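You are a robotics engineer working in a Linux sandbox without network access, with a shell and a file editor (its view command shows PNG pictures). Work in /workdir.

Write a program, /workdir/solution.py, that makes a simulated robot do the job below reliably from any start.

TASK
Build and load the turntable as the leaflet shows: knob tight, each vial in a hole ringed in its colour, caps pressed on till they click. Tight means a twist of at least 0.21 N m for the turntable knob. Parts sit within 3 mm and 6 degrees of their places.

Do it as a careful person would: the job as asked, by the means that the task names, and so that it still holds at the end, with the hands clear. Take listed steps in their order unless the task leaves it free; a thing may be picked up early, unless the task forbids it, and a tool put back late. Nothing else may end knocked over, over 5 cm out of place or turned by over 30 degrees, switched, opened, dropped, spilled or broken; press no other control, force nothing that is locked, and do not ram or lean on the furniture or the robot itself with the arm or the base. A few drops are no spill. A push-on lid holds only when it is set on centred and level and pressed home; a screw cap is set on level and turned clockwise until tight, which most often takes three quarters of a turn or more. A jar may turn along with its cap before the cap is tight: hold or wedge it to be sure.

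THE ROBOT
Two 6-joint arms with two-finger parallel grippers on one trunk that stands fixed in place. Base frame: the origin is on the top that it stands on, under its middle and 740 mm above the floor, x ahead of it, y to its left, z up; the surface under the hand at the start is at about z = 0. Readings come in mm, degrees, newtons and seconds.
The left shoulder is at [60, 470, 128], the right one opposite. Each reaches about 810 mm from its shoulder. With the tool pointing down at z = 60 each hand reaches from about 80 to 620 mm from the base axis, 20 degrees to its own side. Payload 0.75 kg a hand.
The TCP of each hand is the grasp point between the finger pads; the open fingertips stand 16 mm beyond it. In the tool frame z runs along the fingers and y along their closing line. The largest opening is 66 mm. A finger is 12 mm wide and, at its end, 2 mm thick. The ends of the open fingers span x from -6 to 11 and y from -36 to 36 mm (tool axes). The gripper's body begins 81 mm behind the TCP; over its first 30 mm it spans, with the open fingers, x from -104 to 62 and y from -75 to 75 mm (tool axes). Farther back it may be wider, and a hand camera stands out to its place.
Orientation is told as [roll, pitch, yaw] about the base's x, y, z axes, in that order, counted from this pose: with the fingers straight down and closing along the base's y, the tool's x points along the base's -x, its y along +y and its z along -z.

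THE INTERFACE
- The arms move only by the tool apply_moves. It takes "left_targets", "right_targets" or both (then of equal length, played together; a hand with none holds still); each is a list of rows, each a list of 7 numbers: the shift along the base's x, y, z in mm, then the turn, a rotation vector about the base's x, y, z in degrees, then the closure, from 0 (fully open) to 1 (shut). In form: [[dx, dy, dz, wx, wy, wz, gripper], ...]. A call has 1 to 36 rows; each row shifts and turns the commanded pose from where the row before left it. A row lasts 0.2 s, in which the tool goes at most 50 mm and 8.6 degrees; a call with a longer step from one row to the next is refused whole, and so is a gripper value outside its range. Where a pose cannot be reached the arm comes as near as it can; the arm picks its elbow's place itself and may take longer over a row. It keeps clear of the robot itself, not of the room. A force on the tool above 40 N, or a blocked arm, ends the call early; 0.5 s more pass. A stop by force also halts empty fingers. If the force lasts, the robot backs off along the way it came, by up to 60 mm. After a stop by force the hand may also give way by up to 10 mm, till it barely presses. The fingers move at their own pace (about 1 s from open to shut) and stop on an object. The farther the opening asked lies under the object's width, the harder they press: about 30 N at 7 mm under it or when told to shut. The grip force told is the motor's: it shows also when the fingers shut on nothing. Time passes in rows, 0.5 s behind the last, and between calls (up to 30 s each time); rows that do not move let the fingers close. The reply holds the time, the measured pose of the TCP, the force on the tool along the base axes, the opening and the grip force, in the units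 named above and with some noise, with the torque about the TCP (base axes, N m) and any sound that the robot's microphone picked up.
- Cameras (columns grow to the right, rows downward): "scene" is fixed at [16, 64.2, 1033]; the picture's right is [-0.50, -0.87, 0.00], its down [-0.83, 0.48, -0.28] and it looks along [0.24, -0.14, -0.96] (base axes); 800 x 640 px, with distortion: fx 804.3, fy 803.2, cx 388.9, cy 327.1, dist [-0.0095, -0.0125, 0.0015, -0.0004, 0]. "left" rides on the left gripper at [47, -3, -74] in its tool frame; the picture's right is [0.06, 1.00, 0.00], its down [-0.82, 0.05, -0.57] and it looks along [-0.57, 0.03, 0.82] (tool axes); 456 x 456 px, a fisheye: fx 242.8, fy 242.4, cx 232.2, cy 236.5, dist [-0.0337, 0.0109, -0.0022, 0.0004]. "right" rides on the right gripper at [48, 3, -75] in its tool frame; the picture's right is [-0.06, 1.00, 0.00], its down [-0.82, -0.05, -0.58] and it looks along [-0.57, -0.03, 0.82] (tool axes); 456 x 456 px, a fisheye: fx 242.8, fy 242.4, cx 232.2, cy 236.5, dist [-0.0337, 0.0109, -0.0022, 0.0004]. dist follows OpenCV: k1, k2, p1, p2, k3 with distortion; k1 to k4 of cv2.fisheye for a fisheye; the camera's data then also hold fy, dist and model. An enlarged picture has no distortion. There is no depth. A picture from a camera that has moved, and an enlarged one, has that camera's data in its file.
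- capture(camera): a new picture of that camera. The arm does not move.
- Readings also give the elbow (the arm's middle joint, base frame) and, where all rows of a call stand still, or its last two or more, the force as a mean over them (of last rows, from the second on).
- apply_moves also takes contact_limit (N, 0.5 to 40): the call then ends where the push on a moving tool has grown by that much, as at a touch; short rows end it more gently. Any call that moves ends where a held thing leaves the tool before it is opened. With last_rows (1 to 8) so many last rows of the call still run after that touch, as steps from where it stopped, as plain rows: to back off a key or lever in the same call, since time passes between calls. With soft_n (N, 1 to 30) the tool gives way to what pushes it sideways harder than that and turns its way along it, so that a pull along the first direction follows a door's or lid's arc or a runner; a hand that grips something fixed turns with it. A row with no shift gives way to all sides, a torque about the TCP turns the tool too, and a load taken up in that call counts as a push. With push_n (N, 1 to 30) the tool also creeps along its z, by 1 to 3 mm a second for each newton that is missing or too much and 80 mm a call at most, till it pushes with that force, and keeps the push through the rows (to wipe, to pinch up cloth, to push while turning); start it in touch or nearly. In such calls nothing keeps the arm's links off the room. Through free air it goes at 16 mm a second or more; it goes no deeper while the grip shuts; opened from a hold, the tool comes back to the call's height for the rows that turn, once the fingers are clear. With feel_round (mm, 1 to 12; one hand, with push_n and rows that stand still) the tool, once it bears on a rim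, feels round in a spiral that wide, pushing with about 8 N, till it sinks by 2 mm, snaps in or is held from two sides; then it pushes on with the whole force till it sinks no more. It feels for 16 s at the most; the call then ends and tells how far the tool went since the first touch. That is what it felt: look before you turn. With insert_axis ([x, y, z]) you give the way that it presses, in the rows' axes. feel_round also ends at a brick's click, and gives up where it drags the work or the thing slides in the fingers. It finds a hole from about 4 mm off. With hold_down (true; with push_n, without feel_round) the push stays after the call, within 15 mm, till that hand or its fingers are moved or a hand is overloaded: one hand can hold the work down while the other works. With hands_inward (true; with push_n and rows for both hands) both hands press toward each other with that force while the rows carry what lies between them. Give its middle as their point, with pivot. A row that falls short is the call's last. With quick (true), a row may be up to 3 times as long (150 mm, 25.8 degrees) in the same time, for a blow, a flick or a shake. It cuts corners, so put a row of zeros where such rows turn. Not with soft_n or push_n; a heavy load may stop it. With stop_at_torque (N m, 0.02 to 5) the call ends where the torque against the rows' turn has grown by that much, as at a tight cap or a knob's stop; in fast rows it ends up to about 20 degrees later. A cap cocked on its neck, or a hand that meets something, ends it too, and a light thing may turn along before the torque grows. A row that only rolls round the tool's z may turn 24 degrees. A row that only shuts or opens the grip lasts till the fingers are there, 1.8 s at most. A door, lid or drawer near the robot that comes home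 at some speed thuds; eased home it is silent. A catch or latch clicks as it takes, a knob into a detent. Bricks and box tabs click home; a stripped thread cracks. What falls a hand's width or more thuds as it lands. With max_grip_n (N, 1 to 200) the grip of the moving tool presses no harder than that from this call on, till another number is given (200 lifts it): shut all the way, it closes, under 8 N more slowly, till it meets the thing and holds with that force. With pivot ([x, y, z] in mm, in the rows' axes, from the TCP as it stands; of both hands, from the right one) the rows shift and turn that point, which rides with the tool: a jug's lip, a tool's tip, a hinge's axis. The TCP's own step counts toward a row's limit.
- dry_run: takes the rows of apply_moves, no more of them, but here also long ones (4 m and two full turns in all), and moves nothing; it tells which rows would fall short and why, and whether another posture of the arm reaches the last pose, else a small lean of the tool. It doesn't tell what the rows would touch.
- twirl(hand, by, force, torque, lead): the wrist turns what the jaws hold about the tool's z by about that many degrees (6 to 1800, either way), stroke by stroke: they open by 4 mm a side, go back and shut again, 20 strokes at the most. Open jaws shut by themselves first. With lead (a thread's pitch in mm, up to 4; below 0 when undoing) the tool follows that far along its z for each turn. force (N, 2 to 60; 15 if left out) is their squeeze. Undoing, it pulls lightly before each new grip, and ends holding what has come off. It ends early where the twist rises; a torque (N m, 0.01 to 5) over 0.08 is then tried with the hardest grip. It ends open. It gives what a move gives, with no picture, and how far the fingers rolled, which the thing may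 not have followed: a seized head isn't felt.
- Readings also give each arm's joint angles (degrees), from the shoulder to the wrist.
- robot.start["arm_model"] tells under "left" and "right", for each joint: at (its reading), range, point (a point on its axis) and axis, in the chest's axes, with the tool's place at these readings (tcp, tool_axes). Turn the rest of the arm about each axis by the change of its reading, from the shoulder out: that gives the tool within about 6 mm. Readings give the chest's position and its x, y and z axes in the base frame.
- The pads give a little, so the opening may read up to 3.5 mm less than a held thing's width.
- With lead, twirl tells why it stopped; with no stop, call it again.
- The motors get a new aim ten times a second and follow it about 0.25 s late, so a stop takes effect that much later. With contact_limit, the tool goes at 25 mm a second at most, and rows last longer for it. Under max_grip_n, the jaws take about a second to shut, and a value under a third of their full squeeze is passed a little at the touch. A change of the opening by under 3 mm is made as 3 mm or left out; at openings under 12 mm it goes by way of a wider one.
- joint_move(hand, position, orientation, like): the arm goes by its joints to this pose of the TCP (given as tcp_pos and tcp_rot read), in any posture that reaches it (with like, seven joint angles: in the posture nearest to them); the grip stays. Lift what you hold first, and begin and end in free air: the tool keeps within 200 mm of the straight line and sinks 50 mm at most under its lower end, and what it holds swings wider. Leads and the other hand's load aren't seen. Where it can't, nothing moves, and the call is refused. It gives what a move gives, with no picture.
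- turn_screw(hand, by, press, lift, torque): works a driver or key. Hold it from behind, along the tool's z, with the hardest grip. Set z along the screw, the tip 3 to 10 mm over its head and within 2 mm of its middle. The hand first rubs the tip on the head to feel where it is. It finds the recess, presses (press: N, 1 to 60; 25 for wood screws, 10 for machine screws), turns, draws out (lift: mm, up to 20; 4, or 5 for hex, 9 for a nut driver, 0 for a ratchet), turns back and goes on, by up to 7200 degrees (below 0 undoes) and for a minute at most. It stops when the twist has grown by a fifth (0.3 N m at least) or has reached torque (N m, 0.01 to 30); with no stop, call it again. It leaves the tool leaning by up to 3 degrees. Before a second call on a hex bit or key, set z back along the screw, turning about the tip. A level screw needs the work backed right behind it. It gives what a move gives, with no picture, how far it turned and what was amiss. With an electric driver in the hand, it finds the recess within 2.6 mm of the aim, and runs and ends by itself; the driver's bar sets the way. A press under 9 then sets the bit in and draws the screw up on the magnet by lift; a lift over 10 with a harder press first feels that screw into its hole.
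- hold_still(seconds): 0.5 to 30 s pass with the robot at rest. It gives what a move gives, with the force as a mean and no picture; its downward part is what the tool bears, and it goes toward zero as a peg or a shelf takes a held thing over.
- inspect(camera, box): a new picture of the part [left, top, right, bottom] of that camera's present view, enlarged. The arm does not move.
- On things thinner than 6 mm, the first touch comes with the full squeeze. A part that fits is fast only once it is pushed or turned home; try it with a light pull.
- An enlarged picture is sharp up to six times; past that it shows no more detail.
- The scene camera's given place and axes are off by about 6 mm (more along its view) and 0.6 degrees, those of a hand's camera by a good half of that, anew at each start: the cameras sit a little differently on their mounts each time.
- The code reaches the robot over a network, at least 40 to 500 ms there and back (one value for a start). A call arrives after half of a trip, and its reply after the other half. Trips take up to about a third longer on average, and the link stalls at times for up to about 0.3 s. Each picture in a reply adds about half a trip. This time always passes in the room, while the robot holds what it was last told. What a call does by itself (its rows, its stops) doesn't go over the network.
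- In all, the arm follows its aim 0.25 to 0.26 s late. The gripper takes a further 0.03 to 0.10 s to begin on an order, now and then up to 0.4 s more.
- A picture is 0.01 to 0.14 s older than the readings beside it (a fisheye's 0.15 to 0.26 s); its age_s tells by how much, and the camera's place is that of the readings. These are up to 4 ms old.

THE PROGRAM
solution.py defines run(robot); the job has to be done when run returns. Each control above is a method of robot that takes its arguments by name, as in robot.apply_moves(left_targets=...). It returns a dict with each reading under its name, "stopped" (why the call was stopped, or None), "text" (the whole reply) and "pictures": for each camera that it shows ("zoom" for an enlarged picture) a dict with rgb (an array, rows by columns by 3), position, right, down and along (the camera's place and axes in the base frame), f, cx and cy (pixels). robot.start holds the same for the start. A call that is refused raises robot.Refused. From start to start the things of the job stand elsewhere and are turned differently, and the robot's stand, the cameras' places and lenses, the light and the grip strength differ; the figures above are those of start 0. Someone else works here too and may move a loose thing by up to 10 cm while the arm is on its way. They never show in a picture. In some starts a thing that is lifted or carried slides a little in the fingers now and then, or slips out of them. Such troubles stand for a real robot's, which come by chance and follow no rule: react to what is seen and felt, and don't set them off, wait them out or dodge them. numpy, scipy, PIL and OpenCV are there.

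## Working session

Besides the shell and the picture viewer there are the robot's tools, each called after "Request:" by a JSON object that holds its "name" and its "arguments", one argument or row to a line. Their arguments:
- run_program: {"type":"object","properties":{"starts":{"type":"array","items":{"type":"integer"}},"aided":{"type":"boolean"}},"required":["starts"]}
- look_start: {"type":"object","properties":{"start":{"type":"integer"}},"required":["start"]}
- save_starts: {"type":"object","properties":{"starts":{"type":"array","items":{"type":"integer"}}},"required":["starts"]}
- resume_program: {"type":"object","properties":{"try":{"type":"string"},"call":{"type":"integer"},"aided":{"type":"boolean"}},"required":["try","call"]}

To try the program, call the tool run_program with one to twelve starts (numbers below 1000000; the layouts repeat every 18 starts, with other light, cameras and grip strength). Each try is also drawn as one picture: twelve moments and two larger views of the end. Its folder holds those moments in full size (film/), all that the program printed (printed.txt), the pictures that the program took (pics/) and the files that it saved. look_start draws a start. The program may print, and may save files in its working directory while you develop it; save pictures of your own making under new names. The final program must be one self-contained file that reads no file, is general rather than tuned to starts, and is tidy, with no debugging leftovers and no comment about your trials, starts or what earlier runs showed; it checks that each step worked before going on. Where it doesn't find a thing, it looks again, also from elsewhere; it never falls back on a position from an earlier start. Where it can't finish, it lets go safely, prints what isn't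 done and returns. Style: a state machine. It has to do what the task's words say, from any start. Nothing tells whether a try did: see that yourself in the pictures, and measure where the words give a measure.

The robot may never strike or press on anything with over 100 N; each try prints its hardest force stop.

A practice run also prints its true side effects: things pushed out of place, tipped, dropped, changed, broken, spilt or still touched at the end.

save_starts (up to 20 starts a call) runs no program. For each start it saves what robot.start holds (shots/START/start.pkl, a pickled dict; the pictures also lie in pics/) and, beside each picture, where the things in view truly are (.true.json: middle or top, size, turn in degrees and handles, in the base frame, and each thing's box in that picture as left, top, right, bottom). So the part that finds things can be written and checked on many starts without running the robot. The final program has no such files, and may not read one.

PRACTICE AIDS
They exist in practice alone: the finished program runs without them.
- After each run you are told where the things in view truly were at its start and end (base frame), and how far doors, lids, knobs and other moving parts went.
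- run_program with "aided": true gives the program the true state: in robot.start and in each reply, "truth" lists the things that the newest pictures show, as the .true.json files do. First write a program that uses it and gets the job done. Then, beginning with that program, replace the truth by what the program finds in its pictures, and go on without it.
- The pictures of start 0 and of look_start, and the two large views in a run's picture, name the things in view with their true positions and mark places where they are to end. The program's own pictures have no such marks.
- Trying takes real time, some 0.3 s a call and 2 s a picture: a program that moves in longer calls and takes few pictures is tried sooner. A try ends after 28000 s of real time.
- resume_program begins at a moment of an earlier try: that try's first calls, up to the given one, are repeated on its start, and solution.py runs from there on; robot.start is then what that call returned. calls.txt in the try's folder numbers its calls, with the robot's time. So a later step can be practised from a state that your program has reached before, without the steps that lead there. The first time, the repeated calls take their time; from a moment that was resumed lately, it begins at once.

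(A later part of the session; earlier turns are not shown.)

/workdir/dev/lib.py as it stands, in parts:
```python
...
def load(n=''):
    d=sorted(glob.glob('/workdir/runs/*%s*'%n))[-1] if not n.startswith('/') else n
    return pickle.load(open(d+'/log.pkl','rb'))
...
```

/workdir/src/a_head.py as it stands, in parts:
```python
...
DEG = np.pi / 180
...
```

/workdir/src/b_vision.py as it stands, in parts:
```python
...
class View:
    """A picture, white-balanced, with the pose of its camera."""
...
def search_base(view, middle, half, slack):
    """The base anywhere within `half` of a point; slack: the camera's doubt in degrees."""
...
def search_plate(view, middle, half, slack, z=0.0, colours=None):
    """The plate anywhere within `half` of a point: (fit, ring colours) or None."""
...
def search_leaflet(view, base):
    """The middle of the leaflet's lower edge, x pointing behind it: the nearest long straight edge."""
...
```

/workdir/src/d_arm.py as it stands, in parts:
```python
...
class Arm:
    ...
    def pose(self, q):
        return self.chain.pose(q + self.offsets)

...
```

```bash
cd /workdir; cat src/h_skills.py src/i_job.py
```

```text
# ---------------------------------------------------------------- taking and putting

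# Height above the table at which the foot of a part first meets what guides it.
ENTRY = dict(spacer=PIN_TOP, plate=SPINDLE_TOP, knob=SPINDLE_TOP, cap=BASE_TOP + 45,
             **dict.fromkeys(VIALS, PLATE_SEAT + PLATE_THICK))
TOUCH = 11.0                            # N; a push that has grown by this much is a contact


@dataclass
class Held:
    arm: Arm
    kind: str
    pose: Pose          # of the part, in the tool frame

    @property
    def place(self):
        return self.arm.tool @ self.pose


class Hands(Cell):
    """What the hands do with the parts."""

    def shape(self, kind):
        return plate_shape(self.world.colours) if kind == 'plate' else SHAPES[kind]

    def locate(self, arm, part):
        """The exact pose of a loose part near where it was last seen, or None."""
        view = arm.look()
        self.note(view)
        if part.kind == 'plate':
            fit = fit_shape(view, self.shape('plate'), part.pose, [9, 9, 1.5, .5, .5, 3], 5)
            dbg('locate plate', fit.pose.p - part.pose.p, fit.share, fit.count)
            return fit.pose if fit.share > .7 else None
        poses = [pose for pose, _ in search_parts(view, part.kind) if norm(pose.p - part.pose.p) < 16]
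        if not poses:
            return None
        close = arm.zoom(view, poses[0]([0, 0, HEIGHT[part.kind] / 2]), 70)
        fit = fit_shape(close, SHAPES[part.kind], poses[0], [3, 3, .8, .3, .3, .01], 1.5)
        dbg('locate', part.kind, fit.pose.p - poses[0].p, fit.share, fit.count)
        return Pose(fit.pose.p) if fit.share > .4 else None

    def approach(self, arm, tool):
        """Move gently along a line.  A stop may come from the joints' friction; only one that repeats is a touch."""
        for _ in range(4):
            before = arm.tool.p
            if arm.follow(arm.line(tool), stride=6, rest=5, contact_limit=TOUCH):
                return True
            dbg('touch', arm.tool.p - tool.p, arm.force)
            if norm(arm.tool.p - before) < 1 and norm(arm.tool.p - tool.p) > 3:
                break
        return norm(arm.tool.p - tool.p) < 3

    def settle(self, arm, tool, tolerance):
        """Bring the finger pads to a tool pose; False if something is in the way."""
        for attempt in range(6):
            if not self.approach(arm, tool):
                return False
            error = arm.tool([0, 0, 10]) - tool([0, 0, 10])
            dbg('settle', error)
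            if norm(error * [1, 1, .6]) < tolerance + .15 * attempt:
                break
        return True

    def holds(self, arm, kind):
        return -5 < arm.gap - 2 * RADIUS[kind] < 2.5

    def take(self, plan, part):
        arm, kind = plan.arm, part.kind
        arm.closure = 0.0
        self.travel(arm, (part.pose @ plan.hand).raised(HOVER))
        pose = self.locate(arm, part)
        if pose is None:
            self.world.lose(part)
            raise Trouble(f'the {kind} is not where it was')
        part.pose = pose.levelled(0)
        tool = pose @ plan.hand
        if np.isinf(stance_cost(self.world, arm, tool, open_gap(kind), self.world.posts(part), HOVER - 15)):
            raise Trouble(f'no room for the hand at the {kind}')
        arm.closure = 1 - open_gap(kind) / FULL_GAP
        arm.follow([arm.joints(tool.raised(HOVER - 12))])
        if not (self.approach(arm, tool.raised(5)) and self.settle(arm, tool, 1.1)):
            raise Trouble(f'the hand did not get down to the {kind}')
        arm.grip(0)
        dbg('gripped', arm.gap, arm.squeeze)
        if not self.holds(arm, kind):
            raise Trouble(f'the fingers missed the {kind}')
        hold = arm.tool.inv @ pose
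        hold = Pose(hold.p, swing(hold.R[:, 2], hold.R[:, 2] * [1, 0, 1] / norm(hold.R[::2, 2])) @ hold.R)
        hold.p[1] -= hold([0, 0, GRIP_HEIGHT[kind]])[1]
        self.held = Held(arm, kind, hold)
        self.world.parts.remove(part)
        arm.follow(arm.line(arm.tool.raised(HOVER)), stride=20, rest=4)
        self.check_hold()

    def check_hold(self):
        if not self.holds(self.held.arm, self.held.kind):
            raise Trouble(f'the {self.held.kind} slipped out of the fingers')

    def measure_hold(self, wide):
        """Bring the held part's pose in the hand up to date, as it may have slid."""
        held, arm = self.held, self.held.arm
        guess = held.place
        view = wide if held.kind == 'plate' else arm.zoom(wide, guess([0, 0, HEIGHT[held.kind] / 2]), 60)
        across = arm.tool.R[:, 1]
        axes = np.c_[np.cross(across, guess.R[:, 2]), across, guess.R[:, 2]]
        fit = fit_shape(view, self.shape(held.kind), guess, [2, .7, 2, 1, 5, 2 if held.kind == 'plate' else .01], 2.5, axes)
        dbg('hold', (fit.pose.p - guess.p) @ axes, rot_vector(fit.pose.R @ guess.R.T) @ axes / DEG, fit.share, fit.count)
        if fit.share > .5:
            held.pose = arm.tool.inv @ fit.pose

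    def mask(self, view):
        """Hide the parts that stand in the way of the turntable's edges."""
        for slot in self.world.slots:
            if slot.filled and slot.kind != 'plate' and not (slot.kind == 'spacer' and self.world.has('plate')):
                view.hide(body(slot.kind, self.world.seat(slot), low=20 if slot.kind in VIALS else 0), 3)
        if self.held and self.held.kind != 'plate':
            view.hide(body(self.held.kind, self.held.place), 4)

    def fit_turntable(self, view, reach):
        """The turntable's pose near where it was: from the base's rim, or from the plate once that is on."""
        world, view = self.world, view.copy()
        self.mask(view)
        if world.has('plate'):
            lift = Pose(UP * PLATE_SEAT)
            fit = fit_shape(view, self.shape('plate'), world.base @ lift, [6, 6, 1.5, .4, .4, 3], reach)
            fit.pose = fit.pose @ lift.inv
        else:
            fit = fit_shape(view, base_shape, world.base, [6, 6, 1, .3, .3, 3], reach)
        dbg('turntable', fit.pose.p - world.base.p, rot_vector(fit.pose.R @ world.base.R.T) / DEG, fit.share, fit.count)
        return fit

    def overview(self, arm, axes):
        """Look at the whole turntable, with the hand turned about as it will be for the work."""
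        world = self.world
        point = flat(world.base.p, PLATE_SEAT if world.has('plate') else BASE_TOP)
        lean = np.arcsin(axes[:, 2] @ np.cross(axes[:, 1], UP))
        roll = wrap(np.arctan2(-axes[0, 1], axes[1, 1]) - arm.heading(point))
        view = self.look_at(arm, point, 125, roll=roll, lean=lean)
        world.base = world.base.levelled(0)
        fit = self.fit_turntable(view, 5)
        if fit.share < .6:
            found = search_base(view, world.base.p, 150, 1)
            if not found:
                raise Trouble('turntable lost')
            fit = found
        world.base = fit.pose

    def align(self, arm, goal):
        """Stand so that the shoulder alone brings the held part's foot down through the goal: the angles there."""
        hold = self.held.pose
        ideal = arm.joints(goal @ hold.inv)
        sink = np.eye(6)[1] / -arm.chain.jacobian(ideal, goal.p)[2, 1]
        for attempt in range(10):
            q, height = arm.q, self.held.place.p[2] - goal.p[2]
            for _ in range(2):
                q = q + sink * ((arm.pose(q) @ hold).p[2] - goal.p[2])
            landing = arm.pose(q) @ hold
            miss, turn = (goal.p - landing.p)[:2], norm(rot_vector(goal.R @ landing.R.T))
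            dbg('align', miss, turn / DEG, height)
            if norm(miss) < .4 + .06 * attempt and turn < 1.3 * DEG and height < 7:
                break
            if turn > 1.3 * DEG or norm(miss) > 3 or height < 1:
                target = ideal - 8 * sink
            else:
                target = arm.q + sink * (height - 4.5) * (height >= 7)
                wrist = arm.chain.jacobian(q, landing.p)[:2, 3:5]
                step = np.linalg.solve(wrist, miss)
                target[3:5] += np.where(norm(wrist.T) * np.abs(step) > .22, step, 0)
            arm.follow([target], rest=5)
        return q + 3 * sink

    def entry(self, plan, slot):
        """The pose in which the part begins to be guided into its place."""
        return (self.world.seat(slot) @ Pose(R=rot_z(plan.spin))).raised(ENTRY[slot.kind] - slot.place[2])

    def offer(self, plan, slot):
        """Carry the held part over its place, and measure both."""
        arm = plan.arm
        self.travel(arm, (self.entry(plan, slot) @ self.held.pose.inv).raised(15))
        self.check_hold()
        wide = arm.look()
        self.measure_hold(wide)
        if slot.kind != 'plate':
            fit = self.fit_turntable(wide, 2)
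            if fit.share > .6 and fit.count > 50:
                self.world.base = fit.pose

    def foot(self, slot):
        """Where the held part stands, counted from its place."""
        return self.world.seat(slot).inv(self.held.place.p)

    def set_down(self, plan, slot, push):
        """Lower the held part into its place until it bears on something: where its foot is then."""
        arm = plan.arm
        arm.follow([self.align(arm, self.entry(plan, slot))], stride=3, contact_limit=TOUCH + 3)
        dbg('entry', self.foot(slot), arm.stopped, arm.force)
        return self.bear(slot, push, 1.6 + (ENTRY[slot.kind] - slot.place[2]) / 15)

    def bear(self, slot, push, seconds, **options):
        arm = self.held.arm
        arm.press(push, arm.rest(round(5 * seconds)), **options)
        dbg('bear', self.foot(slot), arm.stopped, arm.force, arm.heard)
        self.check_hold()
        return self.foot(slot)

    def let_go(self, arm, kind):
        arm.grip(release_gap(kind))
        self.held = None
        arm.follow(arm.line(within_reach(arm, arm.tool.raised(HOVER))), stride=15)
# ---------------------------------------------------------------- the job, state by state

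TABLE = [np.array([x, y, 0.0]) for x in range(-30, 650, 50) for y in range(-560, 420, 50) if x < 480 or y < 250]
STROKE = 138 * DEG                      # the wrist turns the knob from minus this angle to plus
TIGHT = .26                             # N m as read: the 0.21 asked for, and the wrist's own friction


class Job(Hands):
    """Each state does one step and returns the next state; None ends the job."""

    def __init__(self, robot):
        super().__init__(robot)
        self.slot = self.part = self.plan = None

    def survey(self):
        world, (left, right) = self.world, self.arms
        view = self.scene()
        self.spot_discs(view, [300, 50], 300, 1)
        world.leaflet, rough = search_leaflet(view, world.base.p), world.base.p
        if not world.of_kind('plate'):
            world.parts.append(Part('plate', Pose([300, 230, 0])))
        for arm, disc, views in ((right, 'base', ((0, 0, 150), (70, 0, 130), (-70, 15, 130), (20, -19, 140), (-20, 27, 130))),
                                 (left, 'plate', ((0, 0, 150), (70, 0, 130), (-70, 15, 130), (20, -19, 140))),
                                 (left, 'base', ((0, 27, 130),))):
            for roll, lean, distance in views:
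                self.sight(arm, disc, roll, lean, distance)
        world.base, world.of_kind('plate')[0].pose = self.calibration.discs['base'], self.calibration.discs['plate']
        if norm(world.base.p - rough) < 25:
            world.leaflet = world.leaflet.shifted(world.base.p - rough)
        self.sweep(TABLE)
        dbg('cal', self.calibration.cost, np.degrees(left.offsets), np.degrees(right.offsets), {k: len(world.of_kind(k)) for k in NEEDED})
        world.lay_out()
        return self.choose

    def choose(self):
        world = self.world
        self.slot = slot = next((slot for slot in world.slots if not slot.filled), None)
        if slot is None:
            return None
        seat = world.seat(slot)
        for self.part in sorted(world.of_kind(slot.kind), key=lambda part: norm(part.pose.p - seat.p) - 500 * part.likeness):
            for self.plan in plans(world, self.arms, self.part, seat, slot)[:1]:
                dbg('==', slot.name, self.plan.arm.side, self.plan.lean / DEG, self.plan.cost, self.part.pose.p)
                return self.fetch
        return None

    def fetch(self):
        if self.slot.kind == 'plate':
            self.overview(self.plan.arm, (self.world.seat(self.slot) @ self.plan.hand).R)
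        self.take(self.plan, self.part)
        return self.place

    def place(self):
        slot, plan = self.slot, self.plan
        if slot.kind != 'plate':
            self.overview(plan.arm, (self.entry(plan, slot) @ self.held.pose.inv).R)
        for _ in range(4):
            self.offer(plan, slot)
            foot = self.set_down(plan, slot, 4 if slot.kind in ('knob', 'cap') else 7)
            if slot.kind == 'cap':
                return self.press_cap
            if slot.kind == 'knob' and norm(foot[:2]) < 1:
                return self.tighten
            if slot.kind != 'knob' and foot[2] > 3.5:
                foot = self.bear(slot, 8, .8, feel_round=3)
            if foot[2] < 3.5:
                self.let_go(plan.arm, slot.kind)
                slot.filled = True
                return self.choose
        raise Trouble(f'the {slot.name} does not go in')

    def tighten(self):
        slot, arm = self.slot, self.plan.arm
        self.held = None
        for _ in range(14):
            arm.relax(.6 * DEG)
            runs_free = arm.roll(STROKE, stop_at_torque=.15)
            twist = 0 if runs_free else self.twist(arm)
            arm.relax()
            arm.grip(44)
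            if runs_free:
                arm.roll(-STROKE)
            height = self.knob_height(arm, slot)
            dbg('knob', height, twist, arm.stopped)
            if twist > TIGHT and height < 2:
                self.let_go(arm, 'knob')
                slot.filled = True
                return self.choose
            yaw = np.arctan2(-arm.tool.R[0, 1], arm.tool.R[1, 1])
            tool = Pose(self.world.seat(slot)([0, 0, max(height, 0) + 22]), tool_axes(yaw, 0))
            if norm((arm.tool.p - tool.p) * [1, 1, .4]) > 1.3:
                self.settle(arm, tool, 1.2)
            arm.grip(0)
        raise Trouble('the knob does not get tight')

    def twist(self, arm):
        """Turn the knob on slowly, pressing the turntable onto the table so that it stays: the highest twist."""
        highest = 0
        for _ in range(10):
            rows = arm.rest(2) + [[0.0, 0.0, 0.0, *map(float, arm.reading.R[:, 2] * .6), arm.closure]] * 5 + arm.rest(2)
            arm.press(14, rows=rows)
            highest = max(highest, arm.torque[2])
            dbg('twist %.2f' % arm.torque[2], arm.stopped, arm.heard)
            if highest > TIGHT + .1:
                break
        return highest

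    def knob_height(self, arm, slot):
        wide = arm.look()
        fit = self.fit_turntable(wide, 3)
        if fit.share > .6:
            self.world.base = fit.pose
        guess = self.world.seat(slot).raised(4)
        fit = fit_shape(arm.zoom(wide, guess([0, 0, 10]), 60), knob_shape, guess, [.3, .3, 5, .3, .3, .01], 3.5)
        dbg('knob fit', self.world.seat(slot).inv(fit.pose.p), fit.share)
        return self.world.seat(slot).inv(fit.pose.p)[2]

    def press_cap(self):
        slot, arm = self.slot, self.plan.arm
        for push in (10, 16, 22, 28):
            self.bear(slot, push, 2)
            if 'click' in arm.heard:
                break
        self.let_go(arm, 'cap')
        slot.filled = True
        return self.choose

    def recover(self):
        return None

    def work(self, state):
        while state:
            dbg('state', state.__name__, self)
            try:
                state = state()
            except Trouble as trouble:
                print(trouble)
                state = self.recover


def run(robot):
    job = Job(robot)
    job.work(job.survey)
```

```bash
cd /workdir; cat dev/harness.py dev/build.py dev/ed.py dev/fits.py dev/calls.py dev/replay.py dev/lib.py mont.py; cat dev/r.py
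```

```text
# ---- development harness (not part of the final program)
import pickle as _pk, traceback as _tb, time as _tm, sys as _sys, types as _ty, os as _os, io as _io
np.set_printoptions(precision=1,suppress=True,linewidth=220,floatmode='fixed')
_DBG=[]
class _P(_pk.Pickler):
    def persistent_id(s,o):
        if isinstance(o,_Proxy): return 'robot'
        if isinstance(o,type) and globals().get(o.__name__) is o and o.__module__==Pose.__module__: return o.__name__
class _U(_pk.Unpickler):
    def persistent_load(s,n): return s.robot if n=='robot' else globals()[n]
def dbg(*a):
    if a[0]=='state':
        if not _Proxy.echo:
            _os.makedirs('snap',exist_ok=True); _P(open('snap/%d_%s.pkl'%(len(_Proxy.log)+_Proxy.first,a[1]),'wb')).dump(a[2])
        a=a[:2]
        if a[1] in('fetch','place','choose'): return
    _DBG.append('[%d] '%(len(_Proxy.log)+_Proxy.first)+' '.join(str(round(x,2)) if isinstance(x,float) else str(x) for x in a).replace('the force on the tool changed by as much as was asked','TOUCH').replace("; the commanded pose now lies on the row's line, as far along as the tool got",'').replace('; the commanded pose is now the measured one','').replace(' (left hand)','').replace(' (right hand)',''))
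    if _Proxy.echo: print(_DBG[-1])
def _strip(r):
    r=dict(r); r['pictures']={k:{a:b for a,b in p.items() if a!='rgb'} for k,p in r.get('pictures',{}).items()}; return r
class _Proxy:
    log=[]; echo=False; first=0
    def __init__(s,r): s._r=r; s.start=r.start; s.Refused=r.Refused
    def __getattr__(s,n):
        f=getattr(s._r,n)
        def g(**k):
            try: r=f(**k)
            except s.Refused as e:
                s.log.append((n,k,'REFUSED '+str(e))); raise
            s.log.append((n,k,_strip(r))); return r
        return g
_run=run
def run(robot):
    p=_Proxy(robot); t=_tm.time()
    try:
        if globals().get('RESUME'):
            u=_U(open(RESUME,'rb')); u.robot=p; job=u.load(); n,name=_os.path.basename(RESUME)[:-4].split('_',1); _Proxy.first=int(n)
            globals().get('resumed',lambda job,name:job.work(getattr(job,name)))(job,name)
        else: _run(p)
    except Exception: print(_tb.format_exc()[-900:])
    finally:
        if not _Proxy.echo:
            _pk.dump((robot.start,p.log),open('calls.pkl','wb')); open('dbg.txt','w').write('\n'.join(_DBG)+'\n')
        print('calls',len(p.log),'real %d'%(_tm.time()-t))
import glob,sys
src=''.join(open(f).read().rstrip('\n')+'\n\n\n' for f in sorted(glob.glob('/workdir/src/[a-y]_*.py')))
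if len(sys.argv)>1 and sys.argv[1]=='final':
    import re
    src=''.join(l for l in src.splitlines(True) if not l.lstrip().startswith('dbg('))
    open('/workdir/solution.py','w').write(src.rstrip('\n')+'\n')
else:
    open('/workdir/solution.py','w').write(src+''.join(open(f).read() for f in sys.argv[1:])+open('/workdir/dev/harness.py').read())
import os; os.chdir('/workdir')
def sub(f,a,b):
    f='src/'+[x for x in os.listdir('src') if x.startswith(f)][0] if '/' not in f else f
    s=open(f).read(); assert a in s,(f,a); open(f,'w').write(s.replace(a,b))
def between(f,a,b,new):
    f='src/'+[x for x in os.listdir('src') if x.startswith(f)][0] if '/' not in f else f
    s=open(f).read(); i=s.index(a); j=s.index(b,i) if b else len(s); open(f,'w').write(s[:i]+new+s[j:])
# usage: fits.py run experiment first last [cols width]: overlays of the fits made in calls first..last (frozen code of that run)
from replay import *
import lib
d=rundir(sys.argv[1]); a,b=int(sys.argv[2]),int(sys.argv[3])
m=module(frozen=d+'/solution.py'); ims=[]
old=m.fit_shape
def fs(v,shape,g,sp,reach,*k,**kw):
    f=old(v,shape,g,sp,reach,*k,**kw); fr=sys._getframe(1).f_code.co_name; n=len(m._Proxy.log)
    if a<=n<=b and not fr.startswith('search') and (len(sys.argv)<7 or fr in sys.argv[6]):
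        lib.find_edges=m.find_edges; im=lib.overlay(v,[(shape,f.pose)],1); cv2.putText(im,'%d %s %.2f'%(n,fr,f.share),(4,16),0,.5,(0,255,255)); ims.append(im)
    return f
m.fit_shape=fs
play(m,d,b+1)
mont(ims,'../v/a.png',int(sys.argv[4]) if len(sys.argv)>4 else 4,int(sys.argv[5]) if len(sys.argv)>5 else 400)
from replay import *
import re
np.set_printoptions(precision=1,suppress=True,linewidth=220)
f=Fake(rundir(sys.argv[1]))
def extra(t): return ' | '.join(l for l in t.split('\n') if not re.match(r'(t|(left|right)_[a-z_ ]+|chest \w+):',l) and 'joints allow' not in l)
for i,(n,k,r) in enumerate(f.log,1):
    if isinstance(r,str): print(i,n,r[:200]); continue
    h='left' if 'left_targets' in k or k.get('hand')=='left' else 'right'
    inr=len(sys.argv)>3 and int(sys.argv[2])<=i<=int(sys.argv[3])
    if n in('capture','inspect'):
        if inr: print(i,n,os.path.basename(f.pic[i-1]))
        continue
    x=extra(r['text'])
    if inr or (len(sys.argv)==2 and x and 'changed by as much' not in x):
        rows=np.array(k.get(h+'_targets',[[0]*7])); print(i,n,h[0],len(rows),rows[:,:3].sum(0),{a:b for a,b in k.items() if 'targets' not in a and a!='hand'} or '',r.get('t'),r.get(h+'_tcp_pos'),'F',r.get(h+'_contact_force'),r.get(h+'_finger_gap'),x[:420])
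"""replay logged replies through the current code: replay(run_dir, extra_files, hook)"""
import glob,pickle,sys,os,cv2,numpy as np
sys.path.insert(0,'/workdir')
from mont import mont
class Done(BaseException): pass
class Fake:
    class Refused(Exception): pass
    def __init__(s,d):
        s.d=d; s.start,s.log=pickle.load(open(d+'/calls.pkl','rb')); s.i=0; s.stop=10**9
        s.pics=sorted((f for f in glob.glob(d+'/pics/*.png') if not os.path.basename(f).startswith('000_')),key=lambda f:int(os.path.basename(f).split('_')[0]))
        s.pic={}; k=0
        for i,(n,kw,r) in enumerate(s.log):
            if isinstance(r,dict) and r['pictures']: s.pic[i]=s.pics[k]; k+=1
    def reply(s,i):
        r=s.log[i][2]
        if isinstance(r,str): raise s.Refused(r)
        r=dict(r); r['pictures']={k:dict(p,rgb=cv2.imread(s.pic[i])[...,::-1].copy()) for k,p in r['pictures'].items()}
        return r
    def __getattr__(s,n):
        def g(**k):
            if s.i>=min(len(s.log),s.stop): raise Done
            if s.log[s.i][0]!=n: print('DIVERGED at',s.i,n,s.log[s.i][0]); raise Done
            s.i+=1; return s.reply(s.i-1)
        return g
def rundir(n): return sorted(glob.glob('/workdir/runs/*%s'%n))[-1]
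def module(files=(),frozen=None):
    G={'__name__':'sol'}; import types; m=types.ModuleType('sol'); sys.modules['sol']=m; G=m.__dict__
    for f in ([frozen] if frozen else sorted(glob.glob('/workdir/src/[a-y]_*.py'))+list(files)+['/workdir/dev/harness.py']): exec(compile(open(f).read(),f,'exec'),G)
    G['_Proxy'].echo=True
    return m
def play(m,d,stop=10**9,echo=False):
    f=Fake(d); f.stop=stop; m._Proxy.log.clear(); m._DBG.clear()
    if not echo: m.dbg=lambda *a:None
    try: m.run(f)
    except Done: pass
    return f
def truth(d):
    s=int(d.split('start')[-1])%18; T={}
    for f in glob.glob('/workdir/shots/%d/pics/*.true.json'%s):
        import json; j=json.load(open(f)); j=j if isinstance(j,list) else j.get('things',j)
        for t in j: T[(t['name'],tuple(t['centre']))]=t
    return T
import glob,pickle,sys,time
for f in sorted(glob.glob('/workdir/src/[a-y]_*.py')): exec(compile(open(f).read(),f,'exec'))
np.set_printoptions(precision=2,suppress=True,linewidth=220,sign=' ',floatmode='fixed')
def load(n=''):
    d=sorted(glob.glob('/workdir/runs/*%s*'%n))[-1] if not n.startswith('/') else n
    return pickle.load(open(d+'/log.pkl','rb'))
def overlay(view,items=(),sc=2,mask=True):
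    im=np.clip(view.image[...,::-1],0,255).astype(np.uint8)
    im=cv2.resize(im,None,fx=sc,fy=sc,interpolation=cv2.INTER_CUBIC)
    if mask:
        cs,_=cv2.findContours(cv2.resize(view.clear,None,fx=sc,fy=sc,interpolation=cv2.INTER_NEAREST),cv2.RETR_LIST,cv2.CHAIN_APPROX_SIMPLE); cv2.drawContours(im,cs,-1,(0,200,200),1)
    for shape,pose in items:
        rows=shape(pose.inv(view.camera.p)); fin=max(1.5,.3*view.scale(pose.p))
        t,n,seen,found=find_edges(view,rows,pose,fin); u=view.pixel(pose(rows[:,:3])); ok=found&(np.abs(((t-u)*n).sum(1))<.55*fin)
        for p,s,o in zip((u+.5)*sc-.5,seen,ok):
            if s: cv2.circle(im,(int(p[0]*16),int(p[1]*16)),20,(0,255,0) if o else (255,0,255),-1,cv2.LINE_AA,4)
    return im
sys.path.insert(0,'/workdir')
from mont import mont
import json
def loadpic(f):
    p=json.load(open(f+'.json')); p['rgb']=cv2.imread(f+'.png')[...,::-1].copy(); return p
import cv2, numpy as np, sys
def mont(files,out,cols=2,w=None,label=True):
    ims=[cv2.imread(f) if isinstance(f,str) else f for f in files]
    if w: ims=[cv2.resize(i,(w,int(i.shape[0]*w/i.shape[1])),interpolation=cv2.INTER_AREA if w<i.shape[1] else cv2.INTER_CUBIC) for i in ims]
    H=max(i.shape[0] for i in ims); W=max(i.shape[1] for i in ims)
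    rows=(len(ims)+cols-1)//cols
    o=np.zeros((rows*H,cols*W,3),np.uint8)
    for k,i in enumerate(ims):
        o[k//cols*H:k//cols*H+i.shape[0],k%cols*W:k%cols*W+i.shape[1]]=i
        if label and isinstance(files[k],str): cv2.putText(o,files[k].split('/')[-1][:-4],(k%cols*W+3,k//cols*H+14),0,0.5,(0,255,255),1)
    cv2.imwrite(out,o)
if __name__=='__main__':
    mont(sys.argv[4:],sys.argv[1],int(sys.argv[2]),int(sys.argv[3]) or None)
RESUME='/workdir/runs/016_start0/snap/175_tighten.pkl'
```

```bash
cd /workdir; grep -n -E "twist|knob" runs/020_start0/dbg.txt | head -40; ls runs | tail -8; cat runs/020_start0/printed.txt | tail -5; ls runs/020_start0
```

```text
3:[182] knob fit [-0.5  0.7  7.6] 0.68
4:[182] knob 7.59 0 
8:[192] knob fit [-0.4  0.8  6.6] 0.7
9:[192] knob 6.56 0 
14:[203] knob fit [-0.5  0.7  5.9] 0.66
15:[203] knob 5.87 0 
19:[213] knob fit [-0.4  0.9  4.8] 0.59
20:[213] knob 4.84 0 
22:[221] knob fit [-0.5  0.8  3.9] 0.59
23:[221] knob 3.94 0 
27:[231] knob fit [-0.4  0.9  2.8] 0.56
28:[231] knob 2.8 0 
30:[239] knob fit [-0.5  0.8  1.9] 0.54
31:[239] knob 1.87 0 
36:[250] knob fit [-0.4  0.8  1.0] 0.51
37:[250] knob 0.95 0 
38:[254] twist 0.19  
39:[255] twist 0.23  
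40:[256] twist 0.24  
41:[257] twist 0.32  
42:[258] twist 0.18  
43:[259] twist 0.14  
44:[260] twist 0.15  
45:[261] twist 0.09  
46:[262] twist -0.04  
47:[263] twist 0.21  
49:[267] knob fit [-0.3  0.6  0.3] 0.41
50:[267] knob 0.3 0.32 
015_start0
015_start3
016_start0
016_start3
017_start0
018_start0
019_start0
020_start0
calls 369 real 316
calls.pkl
calls.txt
dbg.txt
film
film.png
pics
printed.txt
snap
solution.py
```

```bash
cd /workdir/dev; cat > t15.py <<'E'
from lib import *
for s in range(18):
    st=pickle.load(open(f'/workdir/shots/{s}/start.pkl','rb'))
    T={}
    for f in glob.glob(f'/workdir/shots/{s}/pics/*.true.json'):
        j=json.load(open(f)); j=j if isinstance(j,list) else j.get('things',j)
        for t in j: T[t['name']]=t
    v=View(st['pictures']['scene'])
    b=search_base(v,[300,50],300,1); p=search_plate(v,[300,50],300,1)
    lf=search_leaflet(v,b.pose.p) if b else None
    g=lambda k:[np.round(t['centre'][:2]).tolist() for n,t in T.items() if k in n][:1]
    print(s,'base',b and np.round(b.pose.p[:2]),g('base'),'plate',p and np.round(p[0].pose.p[:2]),g('plate'),'leaf',lf and (np.round(lf.p[:2]),round(lf.yaw/DEG)),g('leaflet'), 'cam',np.round(v.camera.p))
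E
python3 t15.py
```

```text
0 base [334.00 -16.00] [[352.0, -14.0]] plate [ 340.00  210.00] [[357.0, 211.0]] leaf (array([ 457.00, -105.00]), 0) [] cam [   16.00    64.00  1033.00]
1 base [350.00 -33.00] [[347.0, -35.0]] plate None [[406.0, 209.0]] leaf (array([ 521.00, -153.00]), 0) [] cam [   13.00    76.00  1096.00]
2 base [339.00 -27.00] [[328.0, -25.0]] plate None [[337.0, 268.0]] leaf (array([ 513.00,  127.00]), -3) [] cam [  -1.00  -84.00 1094.00]
3 base [279.00 -21.00] [[281.0, -23.0]] plate None [[352.0, 225.0]] leaf (array([464.00, -97.00]), 0) [] cam [ -92.00   68.00 1330.00]
4 base [332.00 -88.00] [[330.0, -90.0]] plate None [[374.0, 106.0]] leaf (array([527.00, -24.00]), -1) [] cam [  97.00  346.00  885.00]
5 base [332.00 -61.00] [[343.0, -62.0]] plate None [[397.0, 245.0]] leaf (array([ 507.00,   86.00]), -2) [] cam [   86.00    27.00  1046.00]
6 base [211.00 -82.00] [[206.0, -60.0]] plate [ 292.00  169.00] [[287.0, 191.0]] leaf (array([ 406.00,   52.00]), -4) [] cam [-104.00 -619.00  834.00]
7 base [265.00 -77.00] [[272.0, -77.0]] plate None [[346.0, 261.0]] leaf (array([ 463.00, -225.00]), 0) [] cam [-159.00  318.00 1340.00]
8 base [362.00 -40.00] [[350.0, -49.0]] plate None [[289.0, 264.0]] leaf (array([ 525.00,   26.00]), 0) [] cam [ -57.00 -302.00 1391.00]
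9 base [309.00 -31.00] [[310.0, -17.0]] plate [ 358.00  230.00] [[359.0, 244.0]] leaf (array([ 498.00,   19.00]), 0) [] cam [-140.00   25.00 1052.00]
10 base [ 354.00 -123.00] [[350.0, -136.0]] plate [ 409.00  140.00] [[405.0, 126.0]] leaf (array([523.00, -42.00]), 1) [] cam [  28.00 -238.00 1099.00]
11 base [276.00 -26.00] [[274.0, -37.0]] plate None [[366.0, 192.0]] leaf (array([ 522.00,   92.00]), -4) [] cam [    8.00     5.00  1038.00]
12 base None [[355.0, 5.0]] plate [ 374.00  222.00] [[380.0, 230.0]] leaf None [] cam [ -60.00  606.00 1133.00]
13 base [288.00 -21.00] [[288.0, -28.0]] plate [ 239.00  304.00] [[238.0, 296.0]] leaf (array([ 470.00,   49.00]), 0) [] cam [  -5.00   51.00 1062.00]
14 base [ 288.00   48.00] [[281.0, 36.0]] plate None [[249.0, 293.0]] leaf (array([ 458.00,   46.00]), -2) [] cam [-359.00 -588.00  452.00]
15 base [ 312.00 -172.00] [[316.0, -166.0]] plate [ 341.00   48.00] [[344.0, 53.0]] leaf (array([460.00, -52.00]), -1) [] cam [-154.00  166.00 1440.00]
16 base [ 309.00 -114.00] [[305.0, -109.0]] plate [ 361.00  219.00] [[357.0, 221.0]] leaf (array([540.00, -33.00]), 0) [] cam [-115.00  541.00  924.00]
17 base [ 335.00 -141.00] [[334.0, -139.0]] plate [ 306.00  121.00] [[305.0, 121.0]] leaf (array([512.00, -44.00]), -1) [] cam [ -34.00  485.00 1000.00]
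```

```bash
cd /workdir/dev; grep -n "turntable" ../runs/020_start0/dbg.txt | sed -n '9,40p' | cut -c1-90 | awk 'NR%3==0'; sed -n 1,3p ../runs/020_start0/dbg.txt; grep -n RESUME ../runs/020_start0/solution.py | head -2; ls ../runs/020_start0/pics | grep png | sed -n '1,200p' | tr '\n' ' ' | cut -c1-1500
```

```text
59:[284] turntable [0.5 0.0 0.3] [ 0.2 -0.0  0.0] 0.82 147
82:[320] turntable [-0.7  0.1  1.1] [ 0.3  0.2 -0.1] 0.77 236
100:[346] turntable [ 0.0 -0.1 -0.1] [-0.2 -0.1  0.1] 0.87 125
123:[382] turntable [-0.3 -0.2  1.6] [-0.2  0.3  0.1] 0.75 188
140:[407] turntable [ 0.9 -0.1 -1.3] [-0.3 -0.2  0.0] 0.88 126
177:[455] turntable [-0.1  0.1  1.4] [-0.1  0.1 -0.3] 0.72 203
196:[481] turntable [ 0.2  0.2 -0.8] [-0.1 -0.1  0.1] 0.84 130
233:[529] turntable [0.3 0.2 0.7] [-0.2  0.2 -0.2] 0.74 203
[175] state tighten
[181] turntable [-0.3  0.1  0.2] [-0.0  0.1  0.0] 0.8 202
[182] knob fit [-0.5  0.7  7.6] 0.68
1589:RESUME='/workdir/runs/016_start0/snap/175_tighten.pkl'
1626:        if globals().get('RESUME'):
218_right.png 219_zoom.png 230_right.png 231_zoom.png 242_right.png 243_zoom.png 253_right.png 254_zoom.png 261_right.png 262_zoom.png 272_right.png 273_zoom.png 281_right.png 282_zoom.png 293_right.png 294_zoom.png 311_right.png 312_zoom.png 316_right.png 317_zoom.png 327_right.png 329_right.png 330_zoom.png 339_right.png 340_zoom.png 347_right.png 349_right.png 350_zoom.png 360_right.png 361_zoom.png 368_right.png 370_right.png 371_zoom.png 382_right.png 383_zoom.png 392_right.png 394_right.png 395_zoom.png 405_right.png 406_zoom.png 413_right.png 415_right.png 416_zoom.png 425_right.png 426_zoom.png 433_right.png 435_right.png 436_zoom.png 446_right.png 447_zoom.png 456_right.png 458_right.png 459_zoom.png 474_right.png 475_zoom.png 484_right.png 486_right.png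 487_zoom.png 501_right.png 502_zoom.png 509_right.png 511_right.png 512_zoom.png 525_right.png 526_zoom.png 533_right.png 535_right.png 536_zoom.png 549_right.png 550_zoom.png 557_right.png 559_right.png 560_zoom.png 578_right.png 579_zoom.png 586_right.png 588_right.png 589_zoom.png 
```

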